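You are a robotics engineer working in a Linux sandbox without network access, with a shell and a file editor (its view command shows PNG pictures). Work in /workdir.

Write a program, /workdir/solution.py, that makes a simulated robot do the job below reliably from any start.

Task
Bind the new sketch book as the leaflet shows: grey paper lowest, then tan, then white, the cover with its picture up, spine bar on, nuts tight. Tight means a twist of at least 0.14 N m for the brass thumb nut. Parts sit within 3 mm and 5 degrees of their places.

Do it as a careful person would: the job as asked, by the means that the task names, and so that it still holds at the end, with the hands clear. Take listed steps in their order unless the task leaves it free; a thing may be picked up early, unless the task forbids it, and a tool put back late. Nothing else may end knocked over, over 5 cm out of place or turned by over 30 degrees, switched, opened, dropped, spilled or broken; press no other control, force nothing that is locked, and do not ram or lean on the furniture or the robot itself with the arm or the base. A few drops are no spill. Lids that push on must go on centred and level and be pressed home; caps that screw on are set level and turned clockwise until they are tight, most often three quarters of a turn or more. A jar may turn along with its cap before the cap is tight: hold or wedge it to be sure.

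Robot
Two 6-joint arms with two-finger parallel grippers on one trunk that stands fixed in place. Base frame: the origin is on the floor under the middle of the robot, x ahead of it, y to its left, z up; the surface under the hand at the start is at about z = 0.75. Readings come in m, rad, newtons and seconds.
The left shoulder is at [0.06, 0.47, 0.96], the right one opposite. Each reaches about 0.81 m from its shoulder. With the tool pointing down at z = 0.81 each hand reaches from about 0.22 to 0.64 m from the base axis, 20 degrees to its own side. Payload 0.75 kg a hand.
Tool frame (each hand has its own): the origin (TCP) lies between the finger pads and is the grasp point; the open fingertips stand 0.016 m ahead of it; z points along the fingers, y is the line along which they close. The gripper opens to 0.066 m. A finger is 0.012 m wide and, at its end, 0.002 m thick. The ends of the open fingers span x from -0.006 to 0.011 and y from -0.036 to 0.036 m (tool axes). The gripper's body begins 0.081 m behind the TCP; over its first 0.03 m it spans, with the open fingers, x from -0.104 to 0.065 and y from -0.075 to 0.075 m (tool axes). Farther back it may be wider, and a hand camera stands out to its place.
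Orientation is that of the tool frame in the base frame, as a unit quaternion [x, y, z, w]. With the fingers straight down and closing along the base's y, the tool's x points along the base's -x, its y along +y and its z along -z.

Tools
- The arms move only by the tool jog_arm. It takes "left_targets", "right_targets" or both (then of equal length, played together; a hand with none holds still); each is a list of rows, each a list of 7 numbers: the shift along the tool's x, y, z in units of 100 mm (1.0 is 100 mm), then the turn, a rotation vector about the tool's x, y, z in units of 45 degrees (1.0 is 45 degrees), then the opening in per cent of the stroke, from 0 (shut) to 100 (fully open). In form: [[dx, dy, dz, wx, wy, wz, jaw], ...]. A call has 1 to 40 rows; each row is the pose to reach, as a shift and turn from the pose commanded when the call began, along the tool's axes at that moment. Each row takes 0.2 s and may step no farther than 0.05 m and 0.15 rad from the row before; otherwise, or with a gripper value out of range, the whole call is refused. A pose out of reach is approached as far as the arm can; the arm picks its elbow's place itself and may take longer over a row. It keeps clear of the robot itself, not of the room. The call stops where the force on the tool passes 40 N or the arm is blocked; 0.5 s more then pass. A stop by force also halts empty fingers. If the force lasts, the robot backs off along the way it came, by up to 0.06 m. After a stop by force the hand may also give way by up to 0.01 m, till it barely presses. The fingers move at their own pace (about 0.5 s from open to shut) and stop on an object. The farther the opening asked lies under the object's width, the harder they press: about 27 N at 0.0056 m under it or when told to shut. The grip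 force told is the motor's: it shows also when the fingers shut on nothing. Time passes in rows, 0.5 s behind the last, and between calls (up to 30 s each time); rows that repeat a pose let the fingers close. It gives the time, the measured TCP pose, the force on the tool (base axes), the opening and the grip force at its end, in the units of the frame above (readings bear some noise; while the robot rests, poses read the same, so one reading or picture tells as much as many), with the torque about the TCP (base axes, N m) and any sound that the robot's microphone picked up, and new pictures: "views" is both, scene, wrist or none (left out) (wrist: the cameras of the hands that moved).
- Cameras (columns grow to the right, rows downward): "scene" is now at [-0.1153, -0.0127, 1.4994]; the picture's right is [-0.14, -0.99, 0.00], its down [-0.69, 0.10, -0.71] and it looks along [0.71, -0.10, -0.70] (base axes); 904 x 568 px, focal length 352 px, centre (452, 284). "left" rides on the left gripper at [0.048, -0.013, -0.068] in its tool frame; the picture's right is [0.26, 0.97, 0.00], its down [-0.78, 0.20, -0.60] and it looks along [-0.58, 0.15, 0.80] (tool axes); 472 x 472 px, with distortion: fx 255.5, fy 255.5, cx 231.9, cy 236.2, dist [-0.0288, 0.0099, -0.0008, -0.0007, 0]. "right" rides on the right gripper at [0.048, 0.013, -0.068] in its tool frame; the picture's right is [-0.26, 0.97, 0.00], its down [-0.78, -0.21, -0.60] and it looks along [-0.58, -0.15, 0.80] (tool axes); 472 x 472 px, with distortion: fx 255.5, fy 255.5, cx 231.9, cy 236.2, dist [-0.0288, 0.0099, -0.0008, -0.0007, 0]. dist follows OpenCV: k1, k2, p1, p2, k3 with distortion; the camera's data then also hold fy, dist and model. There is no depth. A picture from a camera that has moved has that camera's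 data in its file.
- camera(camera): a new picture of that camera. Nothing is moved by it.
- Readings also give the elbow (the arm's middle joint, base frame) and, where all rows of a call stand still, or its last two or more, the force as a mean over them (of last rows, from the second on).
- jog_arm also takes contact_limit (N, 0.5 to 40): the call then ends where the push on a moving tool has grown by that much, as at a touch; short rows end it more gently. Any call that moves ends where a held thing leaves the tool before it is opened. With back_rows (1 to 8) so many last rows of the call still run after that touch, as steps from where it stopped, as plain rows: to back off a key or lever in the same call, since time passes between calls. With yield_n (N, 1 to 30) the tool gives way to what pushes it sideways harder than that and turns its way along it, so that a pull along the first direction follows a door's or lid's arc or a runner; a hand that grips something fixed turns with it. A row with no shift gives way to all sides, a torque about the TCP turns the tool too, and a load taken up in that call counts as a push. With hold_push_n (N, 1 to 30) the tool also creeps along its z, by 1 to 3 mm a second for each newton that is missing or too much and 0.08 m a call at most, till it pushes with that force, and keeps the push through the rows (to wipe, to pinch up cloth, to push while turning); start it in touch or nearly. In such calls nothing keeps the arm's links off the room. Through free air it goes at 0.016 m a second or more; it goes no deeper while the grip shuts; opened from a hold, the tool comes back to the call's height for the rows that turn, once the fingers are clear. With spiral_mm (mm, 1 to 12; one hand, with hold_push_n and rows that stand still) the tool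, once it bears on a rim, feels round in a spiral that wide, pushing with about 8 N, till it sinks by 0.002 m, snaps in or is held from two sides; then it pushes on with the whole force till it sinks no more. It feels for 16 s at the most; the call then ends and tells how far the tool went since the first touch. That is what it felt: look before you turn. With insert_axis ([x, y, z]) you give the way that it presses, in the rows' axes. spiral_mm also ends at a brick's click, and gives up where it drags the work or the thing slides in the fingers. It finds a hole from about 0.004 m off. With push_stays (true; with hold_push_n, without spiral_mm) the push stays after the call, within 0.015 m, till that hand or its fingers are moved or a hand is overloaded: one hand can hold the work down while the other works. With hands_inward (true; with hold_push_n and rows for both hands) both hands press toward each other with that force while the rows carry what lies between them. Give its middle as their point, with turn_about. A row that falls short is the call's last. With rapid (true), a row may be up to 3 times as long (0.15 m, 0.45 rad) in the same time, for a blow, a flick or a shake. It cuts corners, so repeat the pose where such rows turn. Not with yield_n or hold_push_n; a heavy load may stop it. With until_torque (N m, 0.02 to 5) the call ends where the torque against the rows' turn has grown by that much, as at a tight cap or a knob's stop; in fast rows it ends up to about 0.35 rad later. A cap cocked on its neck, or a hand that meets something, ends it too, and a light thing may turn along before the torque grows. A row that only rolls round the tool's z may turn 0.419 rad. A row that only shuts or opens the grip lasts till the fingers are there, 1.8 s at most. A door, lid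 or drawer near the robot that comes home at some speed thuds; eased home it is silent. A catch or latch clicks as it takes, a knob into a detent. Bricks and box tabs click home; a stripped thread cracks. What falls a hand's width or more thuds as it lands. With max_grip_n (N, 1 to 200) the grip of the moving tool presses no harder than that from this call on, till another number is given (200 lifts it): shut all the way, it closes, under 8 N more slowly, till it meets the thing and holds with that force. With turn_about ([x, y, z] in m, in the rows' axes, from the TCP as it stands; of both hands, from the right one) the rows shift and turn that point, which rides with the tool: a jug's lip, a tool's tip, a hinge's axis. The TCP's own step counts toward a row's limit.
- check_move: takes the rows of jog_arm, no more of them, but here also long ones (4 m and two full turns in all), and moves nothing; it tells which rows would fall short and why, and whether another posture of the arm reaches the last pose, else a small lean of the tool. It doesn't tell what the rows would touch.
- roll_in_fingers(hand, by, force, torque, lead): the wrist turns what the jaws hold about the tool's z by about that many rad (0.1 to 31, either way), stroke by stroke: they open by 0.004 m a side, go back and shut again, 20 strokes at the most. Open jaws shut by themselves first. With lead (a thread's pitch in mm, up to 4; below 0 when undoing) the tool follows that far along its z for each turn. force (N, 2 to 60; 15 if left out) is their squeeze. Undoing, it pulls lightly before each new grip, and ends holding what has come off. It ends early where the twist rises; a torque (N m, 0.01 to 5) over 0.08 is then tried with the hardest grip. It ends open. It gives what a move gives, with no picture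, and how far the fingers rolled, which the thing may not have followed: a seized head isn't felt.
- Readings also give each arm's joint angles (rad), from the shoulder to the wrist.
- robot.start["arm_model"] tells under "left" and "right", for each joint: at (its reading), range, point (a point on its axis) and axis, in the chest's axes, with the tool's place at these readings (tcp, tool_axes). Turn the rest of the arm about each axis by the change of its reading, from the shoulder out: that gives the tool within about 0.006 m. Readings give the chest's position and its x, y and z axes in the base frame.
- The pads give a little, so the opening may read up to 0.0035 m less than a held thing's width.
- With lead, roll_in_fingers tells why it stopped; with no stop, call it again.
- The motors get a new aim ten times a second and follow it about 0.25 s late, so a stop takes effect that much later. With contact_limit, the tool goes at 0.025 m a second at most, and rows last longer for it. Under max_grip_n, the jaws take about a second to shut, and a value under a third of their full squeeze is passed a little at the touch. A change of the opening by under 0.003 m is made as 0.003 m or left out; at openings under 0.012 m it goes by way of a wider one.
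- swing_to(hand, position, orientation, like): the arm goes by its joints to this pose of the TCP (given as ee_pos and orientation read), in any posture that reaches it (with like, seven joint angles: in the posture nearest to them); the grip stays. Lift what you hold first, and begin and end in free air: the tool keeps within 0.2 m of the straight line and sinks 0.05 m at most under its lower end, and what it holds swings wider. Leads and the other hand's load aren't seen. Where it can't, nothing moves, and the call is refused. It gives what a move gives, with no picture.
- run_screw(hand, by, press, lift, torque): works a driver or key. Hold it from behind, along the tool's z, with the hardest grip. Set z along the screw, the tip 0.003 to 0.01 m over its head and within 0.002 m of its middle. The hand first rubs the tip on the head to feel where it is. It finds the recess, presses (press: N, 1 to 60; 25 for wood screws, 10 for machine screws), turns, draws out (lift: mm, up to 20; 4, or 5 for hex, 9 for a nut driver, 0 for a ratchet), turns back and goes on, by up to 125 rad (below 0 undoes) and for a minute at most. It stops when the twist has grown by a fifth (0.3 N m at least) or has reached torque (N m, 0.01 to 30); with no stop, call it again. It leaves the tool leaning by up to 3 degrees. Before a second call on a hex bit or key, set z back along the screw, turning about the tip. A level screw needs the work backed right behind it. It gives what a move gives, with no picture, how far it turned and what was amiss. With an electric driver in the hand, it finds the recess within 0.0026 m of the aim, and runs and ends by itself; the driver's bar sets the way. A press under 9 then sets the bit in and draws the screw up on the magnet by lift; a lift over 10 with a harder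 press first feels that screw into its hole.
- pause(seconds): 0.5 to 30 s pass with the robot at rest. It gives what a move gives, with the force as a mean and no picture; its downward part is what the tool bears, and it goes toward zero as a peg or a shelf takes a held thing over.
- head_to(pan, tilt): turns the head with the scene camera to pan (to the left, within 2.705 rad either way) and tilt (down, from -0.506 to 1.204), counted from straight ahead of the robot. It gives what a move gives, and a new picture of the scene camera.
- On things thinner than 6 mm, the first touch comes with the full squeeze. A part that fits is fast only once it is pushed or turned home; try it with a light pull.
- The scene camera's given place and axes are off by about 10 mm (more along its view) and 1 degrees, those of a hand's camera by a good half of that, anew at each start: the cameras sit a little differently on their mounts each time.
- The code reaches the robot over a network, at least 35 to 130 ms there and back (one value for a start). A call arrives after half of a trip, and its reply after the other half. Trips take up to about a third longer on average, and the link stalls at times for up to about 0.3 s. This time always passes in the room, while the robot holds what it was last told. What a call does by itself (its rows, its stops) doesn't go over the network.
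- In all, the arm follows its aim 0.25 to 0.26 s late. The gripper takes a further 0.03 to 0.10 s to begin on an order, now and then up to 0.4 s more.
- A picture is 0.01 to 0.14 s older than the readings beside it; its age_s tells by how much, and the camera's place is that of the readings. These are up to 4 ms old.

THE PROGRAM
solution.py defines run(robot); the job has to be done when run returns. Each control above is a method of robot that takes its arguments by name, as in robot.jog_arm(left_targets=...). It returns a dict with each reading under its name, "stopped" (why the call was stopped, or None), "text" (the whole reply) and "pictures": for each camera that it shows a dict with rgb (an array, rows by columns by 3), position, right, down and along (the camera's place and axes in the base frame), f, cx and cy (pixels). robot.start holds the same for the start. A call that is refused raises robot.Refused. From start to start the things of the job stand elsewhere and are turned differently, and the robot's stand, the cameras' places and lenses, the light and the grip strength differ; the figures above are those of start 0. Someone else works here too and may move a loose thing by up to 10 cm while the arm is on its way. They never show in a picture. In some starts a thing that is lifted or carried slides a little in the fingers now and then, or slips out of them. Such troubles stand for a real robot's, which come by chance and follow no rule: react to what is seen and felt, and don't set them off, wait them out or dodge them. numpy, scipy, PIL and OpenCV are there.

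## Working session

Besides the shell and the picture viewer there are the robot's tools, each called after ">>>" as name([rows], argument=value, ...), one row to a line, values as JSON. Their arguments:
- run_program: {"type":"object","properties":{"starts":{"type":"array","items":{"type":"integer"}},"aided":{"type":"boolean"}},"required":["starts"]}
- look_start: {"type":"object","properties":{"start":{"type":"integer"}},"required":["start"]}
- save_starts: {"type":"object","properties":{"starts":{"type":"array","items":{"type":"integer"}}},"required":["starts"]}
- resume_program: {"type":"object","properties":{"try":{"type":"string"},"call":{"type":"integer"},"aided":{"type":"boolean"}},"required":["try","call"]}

Start 0 reads:
time_s: 0.0
left_ee_pos: [0.3437, 0.0847, 0.9951]
left_orientation: [0.001, 1.0, 0.005, -0.004]
left_wrist_force: [0.2, -0.4, -0.2]
left_torque: [0.07, 0.03, 0.01]
left_grip_width: 0.0659
left_finger_force: 0.1
left_joint angles: [0.935, 0.44, 0.0, 1.169, 0.0, 1.548, 0.932]
left_elbow: [0.1681, 0.324, 1.2058]
right_ee_pos: [0.4469, -0.3412, 1.0286]
right_orientation: [0.0, 1.0, -0.001, -0.005]
right_wrist_force: [-0.4, 0.4, -0.5]
right_torque: [0.0, 0.02, -0.02]
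right_grip_width: 0.0659
right_finger_force: 0.0
right_joint angles: [0.321, 0.173, 0.0, 1.454, 0.002, 1.525, 0.319]
right_elbow: [0.165, -0.4349, 1.2449]
chest position: [0.0001, 0.0001, 0.9599]
chest axes: [[1.0, 0.0, 0.0], [0.0, 1.0, 0.0], [0.0, 0.0, 1.0]]
head pan, tilt: [-0.138, 0.775]
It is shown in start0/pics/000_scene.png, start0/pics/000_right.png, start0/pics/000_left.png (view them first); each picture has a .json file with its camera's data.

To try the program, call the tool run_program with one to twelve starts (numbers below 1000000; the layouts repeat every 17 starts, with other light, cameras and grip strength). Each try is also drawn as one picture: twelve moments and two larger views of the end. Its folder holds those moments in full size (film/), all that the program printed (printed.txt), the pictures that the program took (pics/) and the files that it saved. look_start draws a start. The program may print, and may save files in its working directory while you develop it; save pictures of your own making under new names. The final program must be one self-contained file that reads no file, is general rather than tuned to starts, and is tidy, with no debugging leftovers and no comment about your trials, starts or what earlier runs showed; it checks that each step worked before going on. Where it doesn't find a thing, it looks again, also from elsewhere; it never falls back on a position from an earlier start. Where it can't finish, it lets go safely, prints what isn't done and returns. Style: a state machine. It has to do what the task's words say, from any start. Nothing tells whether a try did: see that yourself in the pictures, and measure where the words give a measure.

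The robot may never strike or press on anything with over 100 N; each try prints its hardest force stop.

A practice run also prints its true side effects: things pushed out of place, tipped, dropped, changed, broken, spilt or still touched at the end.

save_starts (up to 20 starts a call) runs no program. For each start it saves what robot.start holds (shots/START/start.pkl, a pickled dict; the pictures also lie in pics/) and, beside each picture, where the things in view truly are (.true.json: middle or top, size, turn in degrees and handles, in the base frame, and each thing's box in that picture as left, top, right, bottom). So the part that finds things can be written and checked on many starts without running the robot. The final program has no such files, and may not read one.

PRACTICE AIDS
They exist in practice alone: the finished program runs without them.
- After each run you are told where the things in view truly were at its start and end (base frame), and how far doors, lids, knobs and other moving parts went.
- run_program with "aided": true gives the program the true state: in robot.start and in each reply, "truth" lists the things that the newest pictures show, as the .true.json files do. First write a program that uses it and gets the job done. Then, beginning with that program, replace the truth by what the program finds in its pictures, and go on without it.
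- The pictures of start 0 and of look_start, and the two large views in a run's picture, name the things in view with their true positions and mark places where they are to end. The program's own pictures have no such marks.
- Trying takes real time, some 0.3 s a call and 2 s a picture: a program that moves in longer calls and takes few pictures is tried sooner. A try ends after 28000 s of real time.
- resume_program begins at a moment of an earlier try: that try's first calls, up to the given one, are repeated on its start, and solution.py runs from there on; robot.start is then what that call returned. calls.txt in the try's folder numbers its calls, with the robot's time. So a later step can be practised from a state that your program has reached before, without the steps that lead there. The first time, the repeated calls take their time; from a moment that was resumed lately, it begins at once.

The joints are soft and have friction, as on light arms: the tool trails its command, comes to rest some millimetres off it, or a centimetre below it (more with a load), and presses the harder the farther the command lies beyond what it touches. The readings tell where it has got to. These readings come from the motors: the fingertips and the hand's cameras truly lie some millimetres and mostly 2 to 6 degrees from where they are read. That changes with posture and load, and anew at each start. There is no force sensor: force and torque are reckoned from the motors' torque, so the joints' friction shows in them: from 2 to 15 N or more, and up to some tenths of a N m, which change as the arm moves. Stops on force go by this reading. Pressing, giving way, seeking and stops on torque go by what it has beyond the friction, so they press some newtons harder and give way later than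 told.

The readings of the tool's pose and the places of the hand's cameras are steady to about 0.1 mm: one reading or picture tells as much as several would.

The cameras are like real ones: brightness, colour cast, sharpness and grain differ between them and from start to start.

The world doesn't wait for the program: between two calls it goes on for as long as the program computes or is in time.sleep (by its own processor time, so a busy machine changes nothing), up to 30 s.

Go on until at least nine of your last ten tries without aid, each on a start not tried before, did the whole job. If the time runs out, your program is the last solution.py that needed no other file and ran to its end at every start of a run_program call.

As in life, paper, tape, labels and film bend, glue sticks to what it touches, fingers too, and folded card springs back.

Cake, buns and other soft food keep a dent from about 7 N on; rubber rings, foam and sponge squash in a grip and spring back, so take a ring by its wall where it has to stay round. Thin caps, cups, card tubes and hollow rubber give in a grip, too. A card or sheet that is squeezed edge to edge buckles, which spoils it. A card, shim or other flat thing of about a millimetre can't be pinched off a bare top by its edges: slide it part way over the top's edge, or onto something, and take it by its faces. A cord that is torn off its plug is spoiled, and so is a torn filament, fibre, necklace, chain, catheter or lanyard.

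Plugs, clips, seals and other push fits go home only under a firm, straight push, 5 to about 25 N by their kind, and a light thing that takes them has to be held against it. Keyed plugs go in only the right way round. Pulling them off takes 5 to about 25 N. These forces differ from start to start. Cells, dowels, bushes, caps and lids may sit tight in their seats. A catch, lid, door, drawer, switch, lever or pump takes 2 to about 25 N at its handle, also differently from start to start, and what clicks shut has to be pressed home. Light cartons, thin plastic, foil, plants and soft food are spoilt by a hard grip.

```bash
cd /workdir && ls -laR . | head -50 && cat start0/pics/*.json
```

```text
.:
total 16
drwxr-xr-x  4 agent agent 4096 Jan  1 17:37 .
drwxr-xr-x 22 root  root  4096 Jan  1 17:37 ..
drwxr-xr-x  2 agent agent 4096 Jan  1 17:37 pics
drwxr-xr-x  3 agent agent 4096 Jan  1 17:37 start0

./pics:
total 8
drwxr-xr-x 2 agent agent 4096 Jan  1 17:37 .
drwxr-xr-x 4 agent agent 4096 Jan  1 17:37 ..

./start0:
total 12
drwxr-xr-x 3 agent agent 4096 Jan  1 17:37 .
drwxr-xr-x 4 agent agent 4096 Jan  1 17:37 ..
drwxr-xr-x 2 agent agent 4096 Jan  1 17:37 pics

./start0/pics:
total 1468
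drwxr-xr-x 2 agent agent   4096 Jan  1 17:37 .
drwxr-xr-x 3 agent agent   4096 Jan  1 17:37 ..
-rw-r--r-- 1 agent agent    275 Jan  1  1970 000_left.json
-rw-r--r-- 1 agent agent 339712 Jan  1  1970 000_left.png
-rw-r--r-- 1 agent agent    281 Jan  1  1970 000_right.json
-rw-r--r-- 1 agent agent 332417 Jan  1  1970 000_right.png
-rw-r--r-- 1 agent agent    200 Jan  1  1970 000_scene.json
-rw-r--r-- 1 agent agent 804181 Jan  1  1970 000_scene.png
{"position": [0.2971, 0.0713, 1.0633], "right": [-0.255, 0.9669, 0.0137], "down": [0.7811, 0.1976, 0.5923], "along": [0.57, 0.1617, -0.8056], "f": 255.5, "cx": 231.9, "cy": 236.2, "fy": 255.5, "dist": [-0.0288, 0.0099, -0.0008, -0.0007, 0], "model": "radial", "age_s": 0.081}{"position": [0.4004, -0.3284, 1.0973], "right": [0.2541, 0.9672, -0.0041], "down": [0.7825, -0.2031, 0.5887], "along": [0.5685, -0.1528, -0.8083], "f": 255.5, "cx": 231.9, "cy": 236.2, "fy": 255.5, "dist": [-0.0288, 0.0099, -0.0008, -0.0007, 0], "model": "radial", "age_s": 0.108}{"position": [-0.1153, -0.0127, 1.4994], "right": [-0.1368, -0.9906, 0.0], "down": [-0.6926, 0.0957, -0.715], "along": [0.7083, -0.0978, -0.6992], "f": 352.3, "cx": 452.0, "cy": 284.0, "age_s": 0.106}
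```

View /workdir/start0/pics/000_scene.png

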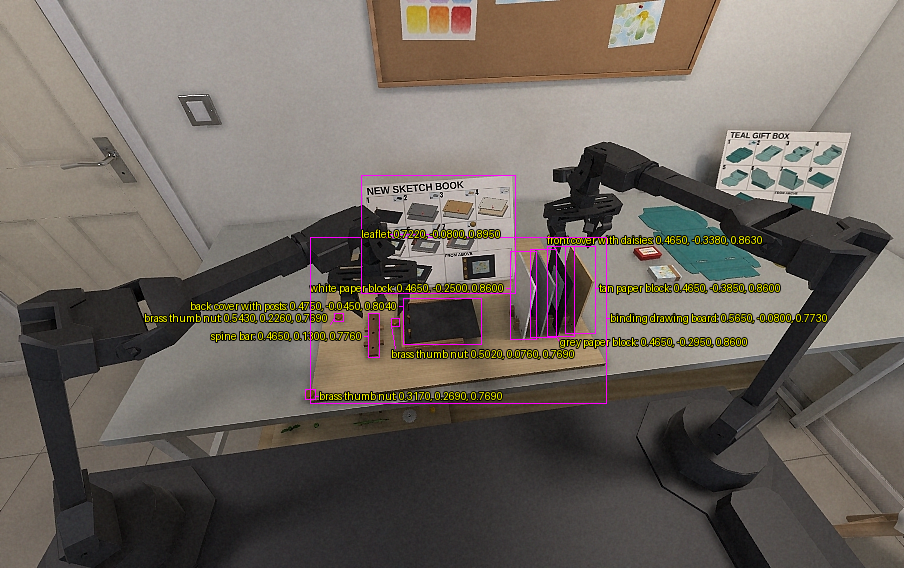

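View /workdir/start0/pics/000_left.png

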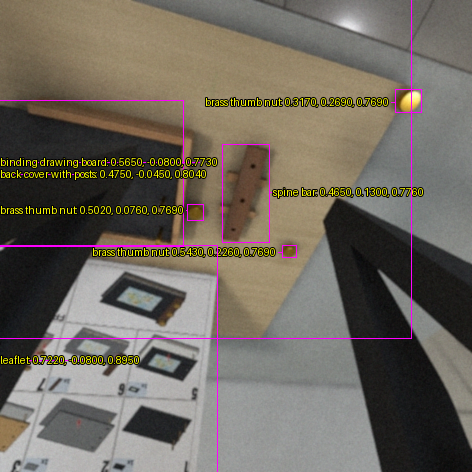

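View /workdir/start0/pics/000_right.png

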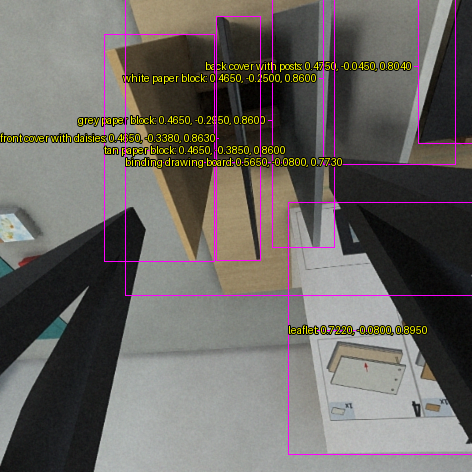

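>>> save_starts(starts=[0,1,2,3,4,5,6,7,8,9,10,11,12,13,14,15,16])

```text
shots/0: start.pkl, pics/000_scene.true.json, pics/000_right.true.json, pics/000_left.true.json
shots/1: start.pkl, pics/000_scene.true.json, pics/000_right.true.json, pics/000_left.true.json
shots/2: start.pkl, pics/000_scene.true.json, pics/000_right.true.json, pics/000_left.true.json
shots/3: start.pkl, pics/000_scene.true.json, pics/000_right.true.json, pics/000_left.true.json
shots/4: start.pkl, pics/000_scene.true.json, pics/000_right.true.json, pics/000_left.true.json
shots/5: start.pkl, pics/000_scene.true.json, pics/000_right.true.json, pics/000_left.true.json
shots/6: start.pkl, pics/000_scene.true.json, pics/000_right.true.json, pics/000_left.true.json
shots/7: start.pkl, pics/000_scene.true.json, pics/000_right.true.json, pics/000_left.true.json
shots/8: start.pkl, pics/000_scene.true.json, pics/000_right.true.json, pics/000_left.true.json
shots/9: start.pkl, pics/000_scene.true.json, pics/000_right.true.json, pics/000_left.true.json
shots/10: start.pkl, pics/000_scene.true.json, pics/000_right.true.json, pics/000_left.true.json
shots/11: start.pkl, pics/000_scene.true.json, pics/000_right.true.json, pics/000_left.true.json
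shots/12: start.pkl, pics/000_scene.true.json, pics/000_right.true.json, pics/000_left.true.json
shots/13: start.pkl, pics/000_scene.true.json, pics/000_right.true.json, pics/000_left.true.json
shots/14: start.pkl, pics/000_scene.true.json, pics/000_right.true.json, pics/000_left.true.json
shots/15: start.pkl, pics/000_scene.true.json, pics/000_right.true.json, pics/000_left.true.json
shots/16: start.pkl, pics/000_scene.true.json, pics/000_right.true.json, pics/000_left.true.json
```

```bash
cd /workdir && ls shots shots/0 shots/0/* pics | head -80; cat shots/0/pics/*scene.true.json 2>/dev/null || find . -name "*.true.json" | head; nproc; free -g; python3 -c "import cv2, scipy, numpy; print(cv2.__version__, scipy.__version__, numpy.__version__)"; pip list 2>/dev/null
```

```text
shots/0/start.pkl

pics:

shots:
0
1
10
11
12
13
14
15
16
2
3
4
5
6
7
8
9

shots/0:
pics
start.pkl

shots/0/pics:
000_left.json
000_left.png
000_left.true.json
000_right.json
000_right.png
000_right.true.json
000_scene.json
000_scene.png
000_scene.true.json
{"time_s": 0.0, "things": [{"name": "back cover with posts", "centre": [0.475, -0.045, 0.804], "size": [0.19, 0.135, 0.036], "yaw": -90.0, "tilt": 0, "foot_top_z": [0.786, 0.822], "box": [403, 298, 481, 344]}, {"name": "grey paper block", "centre": [0.465, -0.295, 0.86], "size": [0.186, 0.131, 0.005], "yaw": 161.0, "tilt": 90, "foot_top_z": [0.767, 0.953], "box": [530, 249, 556, 337]}, {"name": "tan paper block", "centre": [0.465, -0.385, 0.86], "size": [0.186, 0.131, 0.005], "yaw": 139.0, "tilt": 90, "foot_top_z": [0.767, 0.953], "box": [565, 246, 595, 333]}, {"name": "white paper block", "centre": [0.465, -0.25, 0.86], "size": [0.186, 0.131, 0.005], "yaw": 147.0, "tilt": 90, "foot_top_z": [0.767, 0.953], "box": [510, 251, 536, 339]}, {"name":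 "front cover with daisies", "centre": [0.465, -0.338, 0.863], "size": [0.19, 0.135, 0.003], "yaw": 90.0, "tilt": 91, "foot_top_z": [0.767, 0.958], "box": [547, 246, 574, 336]}, {"name": "spine bar", "centre": [0.465, 0.13, 0.776], "size": [0.024, 0.135, 0.008], "yaw": -90.0, "tilt": 0, "foot_top_z": [0.772, 0.78], "box": [368, 313, 379, 357]}, {"name": "brass thumb nut", "centre": [0.543, 0.226, 0.769], "size": [0.021, 0.021, 0.012], "yaw": 48.0, "tilt": 0, "foot_top_z": [0.762, 0.775], "box": [334, 313, 343, 321]}, {"name": "brass thumb nut", "centre": [0.502, 0.076, 0.769], "size": [0.021, 0.021, 0.012], "yaw": -131.0, "tilt": 0, "foot_top_z": [0.762, 0.775], "box": [391, 318, 399, 326]}, {"name": "brass thumb nut", "centre": [0.317, 0.269, 0.769], "size": [0.021, 0.021, 0.012], "yaw": 124.0, "tilt": 0, "foot_top_z": [0.762, 0.775], "box": [305, 389, 315, 399]}, {"name": "binding drawing board", "centre": [0.565, -0.08, 0.773], "size": [0.7, 0.52, 0.046], "yaw": -90.0, "tilt": 0, "foot_top_z": [0.75, 0.795], "box": [310, 237, 606, 403]}, {"name": "leaflet", "centre": [0.722, -0.08, 0.895], "size": [0.42, 0.193, 0.265], "yaw": -90.0, "tilt": 0, "foot_top_z": [0.762, 1.028], "box": [361, 175, 515, 293]}]}2
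               total        used        free      shared  buff/cache   available
Mem:               3           0           3           0           0           3
Swap:              0           0           0
4.12.0 1.16.1 2.3.5
```

```bash
cd /workdir && cat > /tmp/a.py <<'E'
import json,pickle,numpy as np
for s in range(17):
    t=json.load(open(f'shots/{s}/pics/000_scene.true.json'))
    st=pickle.load(open(f'shots/{s}/start.pkl','rb'))
    print('---',s, st['left_ee_pos'], st['right_ee_pos'], st.get('chest position'), st.get('head pan, tilt'))
    for x in t['things']:
        print('  ',x['name'],x['centre'],x['size'],x['yaw'],x['tilt'],{k:v for k,v in x.items() if k not in('name','centre','size','yaw','tilt','box','foot_top_z')})
st=pickle.load(open(f'shots/0/start.pkl','rb'))
for k,v in st.items():
    if k!='pictures': print(k,':',v)
print({k:{a:(b if a!='rgb' else b.shape) for a,b in v.items()} for k,v in st['pictures'].items()})
E
python3 /tmp/a.py
```

```text
--- 0 [0.3437, 0.0847, 0.9951] [0.4469, -0.3412, 1.0286] [0.0001, 0.0001, 0.9599] [-0.138, 0.775]
   back cover with posts [0.475, -0.045, 0.804] [0.19, 0.135, 0.036] -90.0 0 {}
   grey paper block [0.465, -0.295, 0.86] [0.186, 0.131, 0.005] 161.0 90 {}
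   tan paper block [0.465, -0.385, 0.86] [0.186, 0.131, 0.005] 139.0 90 {}
   white paper block [0.465, -0.25, 0.86] [0.186, 0.131, 0.005] 147.0 90 {}
   front cover with daisies [0.465, -0.338, 0.863] [0.19, 0.135, 0.003] 90.0 91 {}
   spine bar [0.465, 0.13, 0.776] [0.024, 0.135, 0.008] -90.0 0 {}
   brass thumb nut [0.543, 0.226, 0.769] [0.021, 0.021, 0.012] 48.0 0 {}
   brass thumb nut [0.502, 0.076, 0.769] [0.021, 0.021, 0.012] -131.0 0 {}
   brass thumb nut [0.317, 0.269, 0.769] [0.021, 0.021, 0.012] 124.0 0 {}
   binding drawing board [0.565, -0.08, 0.773] [0.7, 0.52, 0.046] -90.0 0 {}
   leaflet [0.722, -0.08, 0.895] [0.42, 0.193, 0.265] -90.0 0 {}
--- 1 [0.2846, 0.0551, 1.0457] [0.2632, -0.1204, 1.0788] [0.0002, 0.0001, 0.96] [-0.311, 0.934]
   back cover with posts [0.425, -0.045, 0.804] [0.19, 0.135, 0.036] -90.0 0 {}
   grey paper block [0.415, -0.295, 0.86] [0.186, 0.131, 0.005] 161.0 90 {}
   tan paper block [0.415, -0.385, 0.86] [0.186, 0.131, 0.005] 140.0 90 {}
   white paper block [0.415, -0.25, 0.86] [0.186, 0.131, 0.005] 147.0 90 {}
   front cover with daisies [0.415, -0.338, 0.863] [0.19, 0.135, 0.003] 90.0 91 {}
   spine bar [0.415, 0.13, 0.776] [0.024, 0.135, 0.008] -90.0 0 {}
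   brass thumb nut [0.387, 0.229, 0.769] [0.021, 0.021, 0.012] -152.0 0 {}
   brass thumb nut [0.283, 0.224, 0.769] [0.021, 0.021, 0.012] 30.0 0 {}
   brass thumb nut [0.513, 0.096, 0.769] [0.021, 0.021, 0.012] -126.0 0 {}
   binding drawing board [0.515, -0.08, 0.773] [0.7, 0.52, 0.046] -90.0 0 {}
--- 2 [0.3338, 0.1184, 0.9967] [0.3248, -0.7209, 1.0619] [-0.0, -0.0, 0.96] [0.077, 1.025]
   back cover with posts [0.525, 0.005, 0.804] [0.19, 0.135, 0.036] -90.0 0 {}
   grey paper block [0.515, -0.245, 0.86] [0.186, 0.131, 0.005] 165.0 90 {}
   tan paper block [0.515, -0.335, 0.86] [0.186, 0.131, 0.005] 140.0 90 {}
   white paper block [0.515, -0.2, 0.86] [0.186, 0.131, 0.005] 149.0 90 {}
   front cover with daisies [0.515, -0.288, 0.863] [0.19, 0.135, 0.003] 90.0 91 {}
   spine bar [0.515, 0.18, 0.776] [0.024, 0.135, 0.008] -90.0 0 {}
   brass thumb nut [0.56, 0.352, 0.756] [0.021, 0.021, 0.012] 87.0 180 {}
   brass thumb nut [0.664, 0.227, 0.769] [0.021, 0.021, 0.012] 48.0 0 {}
   brass thumb nut [0.408, 0.152, 0.769] [0.021, 0.021, 0.012] 110.0 0 {}
   binding drawing board [0.615, -0.03, 0.773] [0.7, 0.52, 0.046] -90.0 0 {}
   daisy card set [0.64, -0.707, 0.759] [0.078, 0.055, 0.018] -93.0 0 {}
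--- 3 [0.3177, 0.1573, 1.0436] [0.3392, -0.1001, 0.9957] [-0.0001, 0.0, 0.9599] [0.194, 0.874]
   back cover with posts [0.475, 0.055, 0.804] [0.19, 0.135, 0.036] -90.0 0 {}
   grey paper block [0.465, -0.195, 0.86] [0.186, 0.131, 0.005] 164.0 90 {}
   tan paper block [0.465, -0.285, 0.86] [0.186, 0.131, 0.005] 144.0 90 {}
   white paper block [0.465, -0.15, 0.86] [0.186, 0.131, 0.005] 151.0 90 {}
   front cover with daisies [0.465, -0.238, 0.863] [0.19, 0.135, 0.003] 90.0 91 {}
   spine bar [0.465, 0.23, 0.776] [0.024, 0.135, 0.008] -90.0 0 {}
   brass thumb nut [0.35, 0.334, 0.769] [0.021, 0.021, 0.012] -21.0 0 {}
   brass thumb nut [0.342, 0.218, 0.769] [0.021, 0.021, 0.012] -161.0 0 {}
   brass thumb nut [0.311, 0.311, 0.769] [0.021, 0.021, 0.012] -99.0 0 {}
   binding drawing board [0.565, 0.02, 0.773] [0.7, 0.52, 0.046] -90.0 0 {}
   leaflet [0.722, 0.02, 0.895] [0.42, 0.193, 0.265] -90.0 0 {}
--- 4 [0.2595, 0.1301, 1.102] [0.3332, -0.7103, 1.0328] [0.0002, 0.0001, 0.9601] [-0.11, 0.901]
   back cover with posts [0.475, 0.005, 0.804] [0.19, 0.135, 0.036] -90.0 0 {}
   grey paper block [0.465, -0.245, 0.86] [0.186, 0.131, 0.005] -122.0 90 {}
   tan paper block [0.465, -0.335, 0.86] [0.186, 0.131, 0.005] -113.0 90 {}
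   white paper block [0.465, -0.2, 0.86] [0.186, 0.131, 0.005] -116.0 90 {}
   front cover with daisies [0.465, -0.288, 0.863] [0.19, 0.135, 0.003] 90.0 91 {}
   spine bar [0.465, 0.18, 0.776] [0.024, 0.135, 0.008] -90.0 0 {}
   brass thumb nut [0.296, 0.127, 0.759] [0.021, 0.021, 0.012] -132.0 40 {}
   brass thumb nut [0.552, 0.381, 0.756] [0.021, 0.021, 0.012] -78.0 0 {}
   brass thumb nut [0.459, 0.352, 0.756] [0.021, 0.021, 0.012] 2.0 180 {}
   daisy card set [0.59, -0.707, 0.759] [0.078, 0.055, 0.018] -93.0 0 {}
   red paint tin [0.69, -0.707, 0.76] [0.074, 0.049, 0.02] -87.0 0 {}
--- 5 [0.3511, 0.227, 1.0304] [0.3602, -0.6715, 0.9821] [0.0, -0.0001, 0.96] [0.152, 0.777]
   back cover with posts [0.475, 0.055, 0.804] [0.19, 0.135, 0.036] -90.0 0 {}
   grey paper block [0.465, -0.195, 0.86] [0.186, 0.131, 0.005] 166.0 90 {}
   tan paper block [0.465, -0.285, 0.86] [0.186, 0.131, 0.005] 138.0 90 {}
   white paper block [0.465, -0.15, 0.86] [0.186, 0.131, 0.005] 147.0 90 {}
   front cover with daisies [0.465, -0.238, 0.863] [0.19, 0.135, 0.003] 90.0 91 {}
   spine bar [0.465, 0.23, 0.776] [0.024, 0.135, 0.008] -90.0 0 {}
   brass thumb nut [0.463, 0.436, 0.756] [0.021, 0.021, 0.012] -9.0 0 {}
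   brass thumb nut [0.321, 0.406, 0.756] [0.021, 0.021, 0.012] -98.0 0 {}
   brass thumb nut [0.635, 0.312, 0.769] [0.021, 0.021, 0.012] 170.0 0 {}
   daisy card set [0.59, -0.657, 0.759] [0.078, 0.055, 0.018] -93.0 0 {}
   binding drawing board [0.565, 0.02, 0.773] [0.7, 0.52, 0.046] -90.0 0 {}
   red paint tin [0.69, -0.657, 0.76] [0.074, 0.049, 0.02] -87.0 0 {}
--- 6 [0.3451, 0.0781, 1.0207] [0.376, -0.3222, 1.0853] [0.0, -0.0002, 0.96] [-0.038, 0.948]
   back cover with posts [0.425, -0.095, 0.804] [0.19, 0.135, 0.036] -90.0 0 {}
   grey paper block [0.415, -0.345, 0.86] [0.186, 0.131, 0.005] 167.0 90 {}
   tan paper block [0.415, -0.435, 0.86] [0.186, 0.131, 0.005] 143.0 90 {}
   white paper block [0.415, -0.3, 0.86] [0.186, 0.131, 0.005] 152.0 90 {}
   front cover with daisies [0.415, -0.388, 0.863] [0.19, 0.135, 0.003] 90.0 91 {}
   spine bar [0.415, 0.08, 0.776] [0.024, 0.135, 0.008] -90.0 0 {}
   brass thumb nut [0.299, 0.025, 0.769] [0.021, 0.021, 0.012] -146.0 0 {}
   brass thumb nut [0.373, 0.123, 0.769] [0.021, 0.021, 0.012] 121.0 0 {}
   brass thumb nut [0.422, 0.293, 0.756] [0.021, 0.021, 0.012] 125.0 0 {}
   binding drawing board [0.515, -0.13, 0.773] [0.7, 0.52, 0.046] -90.0 0 {}
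   leaflet [0.672, -0.13, 0.895] [0.42, 0.193, 0.265] -90.0 0 {}
--- 7 [0.3047, 0.1803, 1.1174] [0.4153, -0.7675, 0.9877] [0.0, 0.0002, 0.96] [0.243, 0.89]
   back cover with posts [0.475, 0.055, 0.804] [0.19, 0.135, 0.036] -90.0 0 {}
   grey paper block [0.465, -0.195, 0.86] [0.186, 0.131, 0.005] 164.0 90 {}
   tan paper block [0.465, -0.285, 0.86] [0.186, 0.131, 0.005] 144.0 90 {}
   white paper block [0.465, -0.15, 0.86] [0.186, 0.131, 0.005] 151.0 90 {}
   front cover with daisies [0.465, -0.238, 0.863] [0.19, 0.135, 0.003] 90.0 91 {}
   spine bar [0.465, 0.23, 0.776] [0.024, 0.135, 0.008] -90.0 0 {}
   brass thumb nut [0.334, 0.353, 0.769] [0.021, 0.021, 0.012] -82.0 0 {}
   brass thumb nut [0.355, 0.175, 0.769] [0.021, 0.021, 0.012] -92.0 0 {}
   brass thumb nut [0.34, 0.287, 0.769] [0.021, 0.021, 0.012] 83.0 0 {}
   daisy card set [0.59, -0.657, 0.759] [0.078, 0.055, 0.018] -93.0 0 {}
   red paint tin [0.69, -0.657, 0.76] [0.074, 0.049, 0.02] -87.0 0 {}
--- 8 [0.3368, 0.1105, 1.0376] [0.3066, -0.7383, 1.0633] [-0.0001, 0.0, 0.96] [-0.026, 0.75]
   back cover with posts [0.475, 0.005, 0.804] [0.19, 0.135, 0.036] -90.0 0 {}
   grey paper block [0.465, -0.245, 0.86] [0.186, 0.131, 0.005] 162.0 90 {}
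   tan paper block [0.465, -0.335, 0.86] [0.186, 0.131, 0.005] 140.0 90 {}
   white paper block [0.465, -0.2, 0.86] [0.186, 0.131, 0.005] 148.0 90 {}
   front cover with daisies [0.465, -0.288, 0.863] [0.19, 0.135, 0.003] 90.0 91 {}
   spine bar [0.465, 0.18, 0.776] [0.024, 0.135, 0.008] -90.0 0 {}
   brass thumb nut [0.416, 0.314, 0.769] [0.021, 0.021, 0.012] 146.0 0 {}
   brass thumb nut [0.334, 0.082, 0.769] [0.021, 0.021, 0.012] 30.0 0 {}
   brass thumb nut [0.581, 0.276, 0.769] [0.021, 0.021, 0.012] 149.0 0 {}
   binding drawing board [0.565, -0.03, 0.773] [0.7, 0.52, 0.046] -90.0 0 {}
   daisy card set [0.59, -0.707, 0.759] [0.078, 0.055, 0.018] -93.0 0 {}
   leaflet [0.722, -0.03, 0.895] [0.42, 0.193, 0.265] -90.0 0 {}
--- 9 [0.3411, 0.095, 0.9963] [0.3489, -0.2314, 1.0713] [-0.0, -0.0001, 0.9598] [-0.159, 0.682]
   back cover with posts [0.425, -0.045, 0.804] [0.19, 0.135, 0.036] -90.0 0 {}
   grey paper block [0.415, -0.295, 0.86] [0.186, 0.131, 0.005] 163.0 90 {}
   tan paper block [0.415, -0.385, 0.86] [0.186, 0.131, 0.005] 139.0 90 {}
   white paper block [0.415, -0.25, 0.86] [0.186, 0.131, 0.005] 147.0 90 {}
   front cover with daisies [0.415, -0.338, 0.863] [0.19, 0.135, 0.003] 90.0 91 {}
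   spine bar [0.415, 0.13, 0.776] [0.024, 0.135, 0.008] -90.0 0 {}
   brass thumb nut [0.519, 0.258, 0.769] [0.021, 0.021, 0.012] 148.0 0 {}
   brass thumb nut [0.529, 0.031, 0.769] [0.021, 0.021, 0.012] -48.0 0 {}
   brass thumb nut [0.335, 0.058, 0.769] [0.021, 0.021, 0.012] 4.0 0 {}
   binding drawing board [0.515, -0.08, 0.773] [0.7, 0.52, 0.046] -90.0 0 {}
   leaflet [0.672, -0.08, 0.895] [0.42, 0.193, 0.265] -90.0 0 {}
--- 10 [0.3275, 0.1352, 1.0348] [0.3257, -0.1395, 1.0584] [-0.0001, 0.0001, 0.96] [-0.08, 1.007]
   back cover with posts [0.425, 0.005, 0.804] [0.19, 0.135, 0.036] -90.0 0 {}
   grey paper block [0.415, -0.245, 0.86] [0.186, 0.131, 0.005] 161.0 90 {}
   tan paper block [0.415, -0.335, 0.86] [0.186, 0.131, 0.005] 138.0 90 {}
   white paper block [0.415, -0.2, 0.86] [0.186, 0.131, 0.005] 146.0 90 {}
   front cover with daisies [0.415, -0.288, 0.863] [0.19, 0.135, 0.003] 90.0 91 {}
   spine bar [0.415, 0.18, 0.776] [0.024, 0.135, 0.008] -90.0 0 {}
   brass thumb nut [0.331, 0.315, 0.769] [0.021, 0.021, 0.012] -77.0 0 {}
   brass thumb nut [0.49, 0.364, 0.756] [0.021, 0.021, 0.012] -13.0 0 {}
   brass thumb nut [0.557, 0.277, 0.769] [0.021, 0.021, 0.012] 32.0 0 {}
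   binding drawing board [0.515, -0.03, 0.773] [0.7, 0.52, 0.046] -90.0 0 {}
   leaflet [0.672, -0.03, 0.895] [0.42, 0.193, 0.265] -90.0 0 {}
--- 11 [0.3966, 0.2181, 1.0238] [0.2771, -0.0852, 1.0753] [-0.0001, -0.0001, 0.9601] [0.024, 0.824]
   back cover with posts [0.425, 0.055, 0.804] [0.19, 0.135, 0.036] -90.0 0 {}
   grey paper block [0.415, -0.195, 0.86] [0.186, 0.131, 0.005] 159.0 90 {}
   tan paper block [0.415, -0.285, 0.86] [0.186, 0.131, 0.005] 137.0 90 {}
   white paper block [0.415, -0.15, 0.86] [0.186, 0.131, 0.005] 145.0 90 {}
   front cover with daisies [0.415, -0.238, 0.863] [0.19, 0.135, 0.003] 90.0 91 {}
   spine bar [0.415, 0.23, 0.776] [0.024, 0.135, 0.008] -90.0 0 {}
   brass thumb nut [0.353, 0.359, 0.769] [0.021, 0.021, 0.012] 59.0 0 {}
   brass thumb nut [0.497, 0.192, 0.769] [0.021, 0.021, 0.012] -27.0 0 {}
   brass thumb nut [0.456, 0.358, 0.769] [0.021, 0.021, 0.012] -6.0 0 {}
   binding drawing board [0.515, 0.02, 0.773] [0.7, 0.52, 0.046] -90.0 0 {}
   leaflet [0.672, 0.02, 0.895] [0.42, 0.193, 0.265] -90.0 0 {}
--- 12 [0.3557, 0.2202, 1.041] [0.3397, -0.7033, 1.053] [-0.0, 0.0001, 0.9598] [0.08, 0.995]
   back cover with posts [0.475, 0.055, 0.804] [0.19, 0.135, 0.036] -90.0 0 {}
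   grey paper block [0.465, -0.195, 0.86] [0.186, 0.131, 0.005] 162.0 90 {}
   tan paper block [0.465, -0.285, 0.86] [0.186, 0.131, 0.005] 140.0 90 {}
   white paper block [0.465, -0.15, 0.86] [0.186, 0.131, 0.005] 148.0 90 {}
   front cover with daisies [0.465, -0.238, 0.863] [0.19, 0.135, 0.003] 90.0 91 {}
   spine bar [0.465, 0.23, 0.776] [0.024, 0.135, 0.008] -90.0 0 {}
   brass thumb nut [0.528, 0.352, 0.769] [0.021, 0.021, 0.012] -152.0 0 {}
   brass thumb nut [0.308, 0.177, 0.769] [0.021, 0.021, 0.012] -160.0 0 {}
   brass thumb nut [0.512, 0.278, 0.769] [0.021, 0.021, 0.012] 89.0 0 {}
   daisy card set [0.59, -0.657, 0.759] [0.078, 0.055, 0.018] -93.0 0 {}
   binding drawing board [0.565, 0.02, 0.773] [0.7, 0.52, 0.046] -90.0 0 {}
   leaflet [0.722, 0.02, 0.895] [0.42, 0.193, 0.265] -90.0 0 {}
--- 13 [0.3144, 0.1635, 1.1031] [0.3313, -0.7106, 0.9867] [0.0, -0.0001, 0.9601] [0.25, 0.918]
   back cover with posts [0.475, 0.055, 0.804] [0.19, 0.135, 0.036] -90.0 0 {}
   grey paper block [0.465, -0.195, 0.86] [0.186, 0.131, 0.005] 163.0 90 {}
   tan paper block [0.465, -0.285, 0.86] [0.186, 0.131, 0.005] 138.0 90 {}
   white paper block [0.465, -0.15, 0.86] [0.186, 0.131, 0.005] 146.0 90 {}
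   front cover with daisies [0.465, -0.238, 0.863] [0.19, 0.135, 0.003] 90.0 91 {}
   spine bar [0.465, 0.23, 0.776] [0.024, 0.135, 0.008] -90.0 0 {}
   brass thumb nut [0.496, 0.275, 0.769] [0.021, 0.021, 0.012] 105.0 0 {}
   brass thumb nut [0.591, 0.108, 0.769] [0.021, 0.021, 0.012] -78.0 0 {}
   brass thumb nut [0.555, 0.19, 0.769] [0.021, 0.021, 0.012] 120.0 0 {}
   daisy card set [0.59, -0.657, 0.759] [0.078, 0.055, 0.018] -93.0 0 {}
   red paint tin [0.69, -0.657, 0.76] [0.074, 0.049, 0.02] -87.0 0 {}
   binding drawing board [0.565, 0.02, 0.773] [0.7, 0.52, 0.046] -90.0 0 {}
--- 14 [0.2706, 0.1053, 1.0626] [0.337, -0.707, 1.0548] [-0.0, -0.0002, 0.9599] [0.197, 0.75]
   back cover with posts [0.475, 0.055, 0.804] [0.19, 0.135, 0.036] -90.0 0 {}
   grey paper block [0.465, -0.195, 0.86] [0.186, 0.131, 0.005] 163.0 90 {}
   tan paper block [0.465, -0.285, 0.86] [0.186, 0.131, 0.005] 136.0 90 {}
   white paper block [0.465, -0.15, 0.86] [0.186, 0.131, 0.005] 146.0 90 {}
   front cover with daisies [0.465, -0.238, 0.863] [0.19, 0.135, 0.003] 90.0 91 {}
   spine bar [0.465, 0.23, 0.776] [0.024, 0.135, 0.008] -90.0 0 {}
   brass thumb nut [0.291, 0.304, 0.76] [0.021, 0.021, 0.012] 79.0 85 {}
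   brass thumb nut [0.576, 0.158, 0.769] [0.021, 0.021, 0.012] 20.0 0 {}
   brass thumb nut [0.632, 0.303, 0.769] [0.021, 0.021, 0.012] -171.0 0 {}
   daisy card set [0.59, -0.657, 0.759] [0.078, 0.055, 0.018] -93.0 0 {}
   binding drawing board [0.565, 0.02, 0.773] [0.7, 0.52, 0.046] -90.0 0 {}
--- 15 [0.3395, 0.1021, 1.0176] [0.3478, -0.2332, 1.032] [0.0, 0.0001, 0.96] [-0.358, 0.871]
   back cover with posts [0.425, -0.095, 0.804] [0.19, 0.135, 0.036] -90.0 0 {}
   grey paper block [0.415, -0.345, 0.86] [0.186, 0.131, 0.005] 161.0 90 {}
   tan paper block [0.415, -0.435, 0.86] [0.186, 0.131, 0.005] 139.0 90 {}
   white paper block [0.415, -0.3, 0.86] [0.186, 0.131, 0.005] 147.0 90 {}
   front cover with daisies [0.415, -0.388, 0.863] [0.19, 0.135, 0.003] 90.0 91 {}
   spine bar [0.415, 0.08, 0.776] [0.024, 0.135, 0.008] -90.0 0 {}
   brass thumb nut [0.399, 0.193, 0.769] [0.021, 0.021, 0.012] -132.0 0 {}
   brass thumb nut [0.548, 0.192, 0.769] [0.021, 0.021, 0.012] -8.0 0 {}
   brass thumb nut [0.271, 0.026, 0.769] [0.021, 0.021, 0.012] 164.0 0 {}
   binding drawing board [0.515, -0.13, 0.773] [0.7, 0.52, 0.046] -90.0 0 {}
   leaflet [0.672, -0.13, 0.895] [0.42, 0.193, 0.265] -90.0 0 {}
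--- 16 [0.3794, 0.1774, 0.9964] [0.3296, -0.1299, 0.9971] [-0.0002, 0.0001, 0.96] [-0.133, 0.913]
   back cover with posts [0.425, 0.005, 0.804] [0.19, 0.135, 0.036] -90.0 0 {}
   grey paper block [0.415, -0.245, 0.86] [0.186, 0.131, 0.005] 162.0 90 {}
   tan paper block [0.415, -0.335, 0.86] [0.186, 0.131, 0.005] 139.0 90 {}
   white paper block [0.415, -0.2, 0.86] [0.186, 0.131, 0.005] 147.0 90 {}
   front cover with daisies [0.415, -0.288, 0.863] [0.19, 0.135, 0.003] 90.0 91 {}
   spine bar [0.415, 0.18, 0.776] [0.024, 0.135, 0.008] -90.0 0 {}
   brass thumb nut [0.386, 0.263, 0.769] [0.021, 0.021, 0.012] 30.0 0 {}
   brass thumb nut [0.544, 0.106, 0.769] [0.021, 0.021, 0.012] 160.0 0 {}
   brass thumb nut [0.322, 0.269, 0.769] [0.021, 0.021, 0.012] 11.0 0 {}
   binding drawing board [0.515, -0.03, 0.773] [0.7, 0.52, 0.046] -90.0 0 {}
   leaflet [0.672, -0.03, 0.895] [0.42, 0.193, 0.265] -90.0 0 {}
stopped : None
text : time_s: 0.0
left_ee_pos: [0.3437, 0.0847, 0.9951]
left_orientation: [0.001, 1.0, 0.005, -0.004]
left_wrist_force: [0.2, -0.4, -0.2]
left_torque: [0.07, 0.03, 0.01]
left_grip_width: 0.0659
left_finger_force: 0.1
left_joint angles: [0.935, 0.44, 0.0, 1.169, 0.0, 1.548, 0.932]
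left_elbow: [0.1681, 0.324, 1.2058]
right_ee_pos: [0.4469, -0.3412, 1.0286]
right_orientation: [0.0, 1.0, -0.001, -0.005]
right_wrist_force: [-0.4, 0.4, -0.5]
right_torque: [0.0, 0.02, -0.02]
right_grip_width: 0.0659
right_finger_force: 0.0
right_joint angles: [0.321, 0.173, 0.0, 1.454, 0.002, 1.525, 0.319]
right_elbow: [0.165, -0.4349, 1.2449]
chest position: [0.0001, 0.0001, 0.9599]
chest axes: [[1.0, 0.0, 0.0], [0.0, 1.0, 0.0], [0.0, 0.0, 1.0]]
head pan, tilt: [-0.138, 0.775]
time_s : 0.0
left_ee_pos : [0.3437, 0.0847, 0.9951]
left_orientation : [0.001, 1.0, 0.005, -0.004]
left_wrist_force : [0.2, -0.4, -0.2]
left_torque : [0.07, 0.03, 0.01]
left_grip_width : 0.0659
left_finger_force : 0.1
left_joint angles : [0.935, 0.44, 0.0, 1.169, 0.0, 1.548, 0.932]
left_elbow : [0.1681, 0.324, 1.2058]
right_ee_pos : [0.4469, -0.3412, 1.0286]
right_orientation : [0.0, 1.0, -0.001, -0.005]
right_wrist_force : [-0.4, 0.4, -0.5]
right_torque : [0.0, 0.02, -0.02]
right_grip_width : 0.0659
right_finger_force : 0.0
right_joint angles : [0.321, 0.173, 0.0, 1.454, 0.002, 1.525, 0.319]
right_elbow : [0.165, -0.4349, 1.2449]
chest position : [0.0001, 0.0001, 0.9599]
chest axes : [[1.0, 0.0, 0.0], [0.0, 1.0, 0.0], [0.0, 0.0, 1.0]]
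head pan, tilt : [-0.138, 0.775]
arm_model : {'left': {'at': [0.93585, 0.4393, 0.0, 1.16902, 0.00052, 1.54793, 0.93288], 'range': [[-3.05433, 3.05433], [-1.81514, 1.22173], [0.0, 0.0], [0.03491, 3.10669], [-3.05433, 3.05433], [-1.8326, 2.19911], [-3.05433, 3.05433]], 'point': [[0.06, 0.47, -0.048], [0.06, 0.47, 0.0], [0.06, 0.47, 0.0], [0.1676, 0.3239, 0.2462], [0.2862, 0.163, 0.2387], [0.3454, 0.0825, 0.235], [0.3445, 0.0837, 0.1302]], 'axis': [[0.0, 0.0, -1.0], [0.8051, 0.5931, 0.0], [0.0, 0.0, 0.0], [0.8051, 0.5931, 0.0], [-0.5927, 0.8046, 0.0374], [0.8051, 0.5931, -0.0005], [0.009, -0.0114, 0.9999]], 'slides': [False, False, False, False, False, False, False], 'tcp': [0.3437, 0.0848, 0.0353], 'tool_axes': [[-1.0, 0.0022, 0.0082], [0.0023, 0.9999, 0.0113], [-0.0082, 0.0113, -0.9999]]}, 'right': {'at': [0.32044, 0.17314, 0.0, 1.45421, 0.00192, 1.52524, 0.31905], 'range': [[-3.05433, 3.05433], [-1.81514, 1.22173], [0.0, 0.0], [0.03491, 3.10669], [-3.05433, 3.05433], [-1.8326, 2.19911], [-3.05433, 3.05433]], 'point': [[0.06, -0.47, -0.0481], [0.06, -0.47, 0.0], [0.06, -0.47, 0.0], [0.1647, -0.4352, 0.2853], [0.3542, -0.3723, 0.2739], [0.449, -0.3409, 0.2683], [0.4479, -0.341, 0.1636]], 'axis': [[0.0, 0.0, 1.0], [-0.3151, 0.9491, 0.0], [0.0, 0.0, 0.0], [-0.3151, 0.9491, 0.0], [0.9476, 0.3146, -0.0565], [-0.315, 0.9491, 0.0018], [-0.011, -0.0017, -0.9999]], 'slides': [False, False, False, False, False, False, False], 'tcp': [0.4469, -0.3412, 0.0686], 'tool_axes': [[-0.9999, -0.0006, 0.0102], [-0.0006, 1.0, -0.0017], [-0.0102, -0.0017, -0.9999]]}}
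{'scene': {'position': array([-0.1153, -0.0127,  1.4994]), 'right': array([-0.1368, -0.9906,  0.    ]), 'down': array([-0.6926,  0.0957, -0.715 ]), 'along': array([ 0.7083, -0.0978, -0.6992]), 'f': 352.3, 'cx': 452.0, 'cy': 284.0, 'age_s': 0.106, 'rgb': (568, 904, 3)}, 'right': {'position': array([ 0.4004, -0.3284,  1.0973]), 'right': array([ 0.2541,  0.9672, -0.0041]), 'down': array([ 0.7825, -0.2031,  0.5887]), 'along': array([ 0.5685, -0.1528, -0.8083]), 'f': 255.5, 'cx': 231.9, 'cy': 236.2, 'fy': 255.5, 'dist': array([-0.0288,  0.0099, -0.0008, -0.0007,  0.    ]), 'model': 'radial', 'age_s': 0.108, 'rgb': (472, 472, 3)}, 'left': {'position': array([0.2971, 0.0713, 1.0633]), 'right': array([-0.255 ,  0.9669,  0.0137]), 'down': array([0.7811, 0.1976, 0.5923]), 'along': array([ 0.57  ,  0.1617, -0.8056]), 'f': 255.5, 'cx': 231.9, 'cy': 236.2, 'fy': 255.5, 'dist': array([-0.0288,  0.0099, -0.0008, -0.0007,  0.    ]), 'model': 'radial', 'age_s': 0.081, 'rgb': (472, 472, 3)}}
```

```bash
cd /workdir && mkdir -p v && python3 -c "
import cv2,numpy as np
im=cv2.imread('shots/0/pics/000_scene.png')
c=im[160:420,290:620]
cv2.imwrite('v/a.png',cv2.resize(c,None,fx=4,fy=4,interpolation=cv2.INTER_CUBIC))
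"
```

```text
(no output)
```

View /workdir/v/a.png

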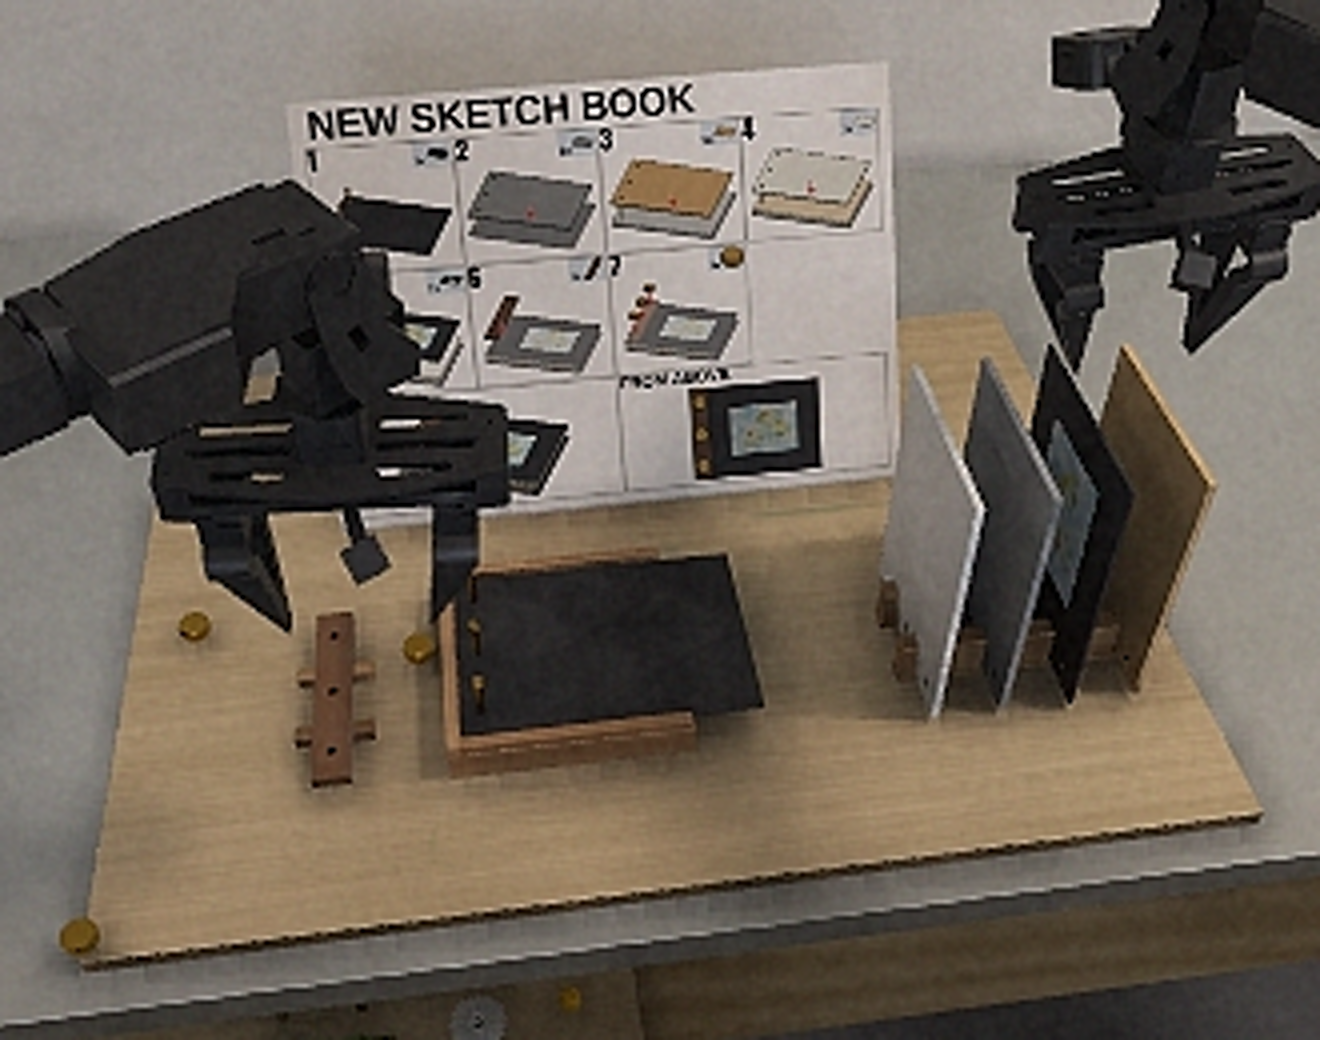

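```bash
cd /workdir && python3 -c "
import cv2,numpy as np
ims=[cv2.imread(f'shots/{s}/pics/000_scene.png') for s in (2,4,5,14)]
cv2.imwrite('v/a.png',np.vstack([np.hstack(ims[:2]),np.hstack(ims[2:])]))
ims=[cv2.imread(f'shots/{s}/pics/000_left.png') for s in (1,2,3,4,5,6,7,8,9,10,11,14)]
cv2.imwrite('v/b.png',np.vstack([np.hstack(ims[:4]),np.hstack(ims[4:8]),np.hstack(ims[8:])]))
ims=[cv2.imread(f'shots/{s}/pics/000_right.png') for s in (0,1,3,6,9,10,11,15,16,2,4,5)]
cv2.imwrite('v/c.png',np.vstack([np.hstack(ims[:4]),np.hstack(ims[4:8]),np.hstack(ims[8:])]))
"
```

```text
(no output)
```

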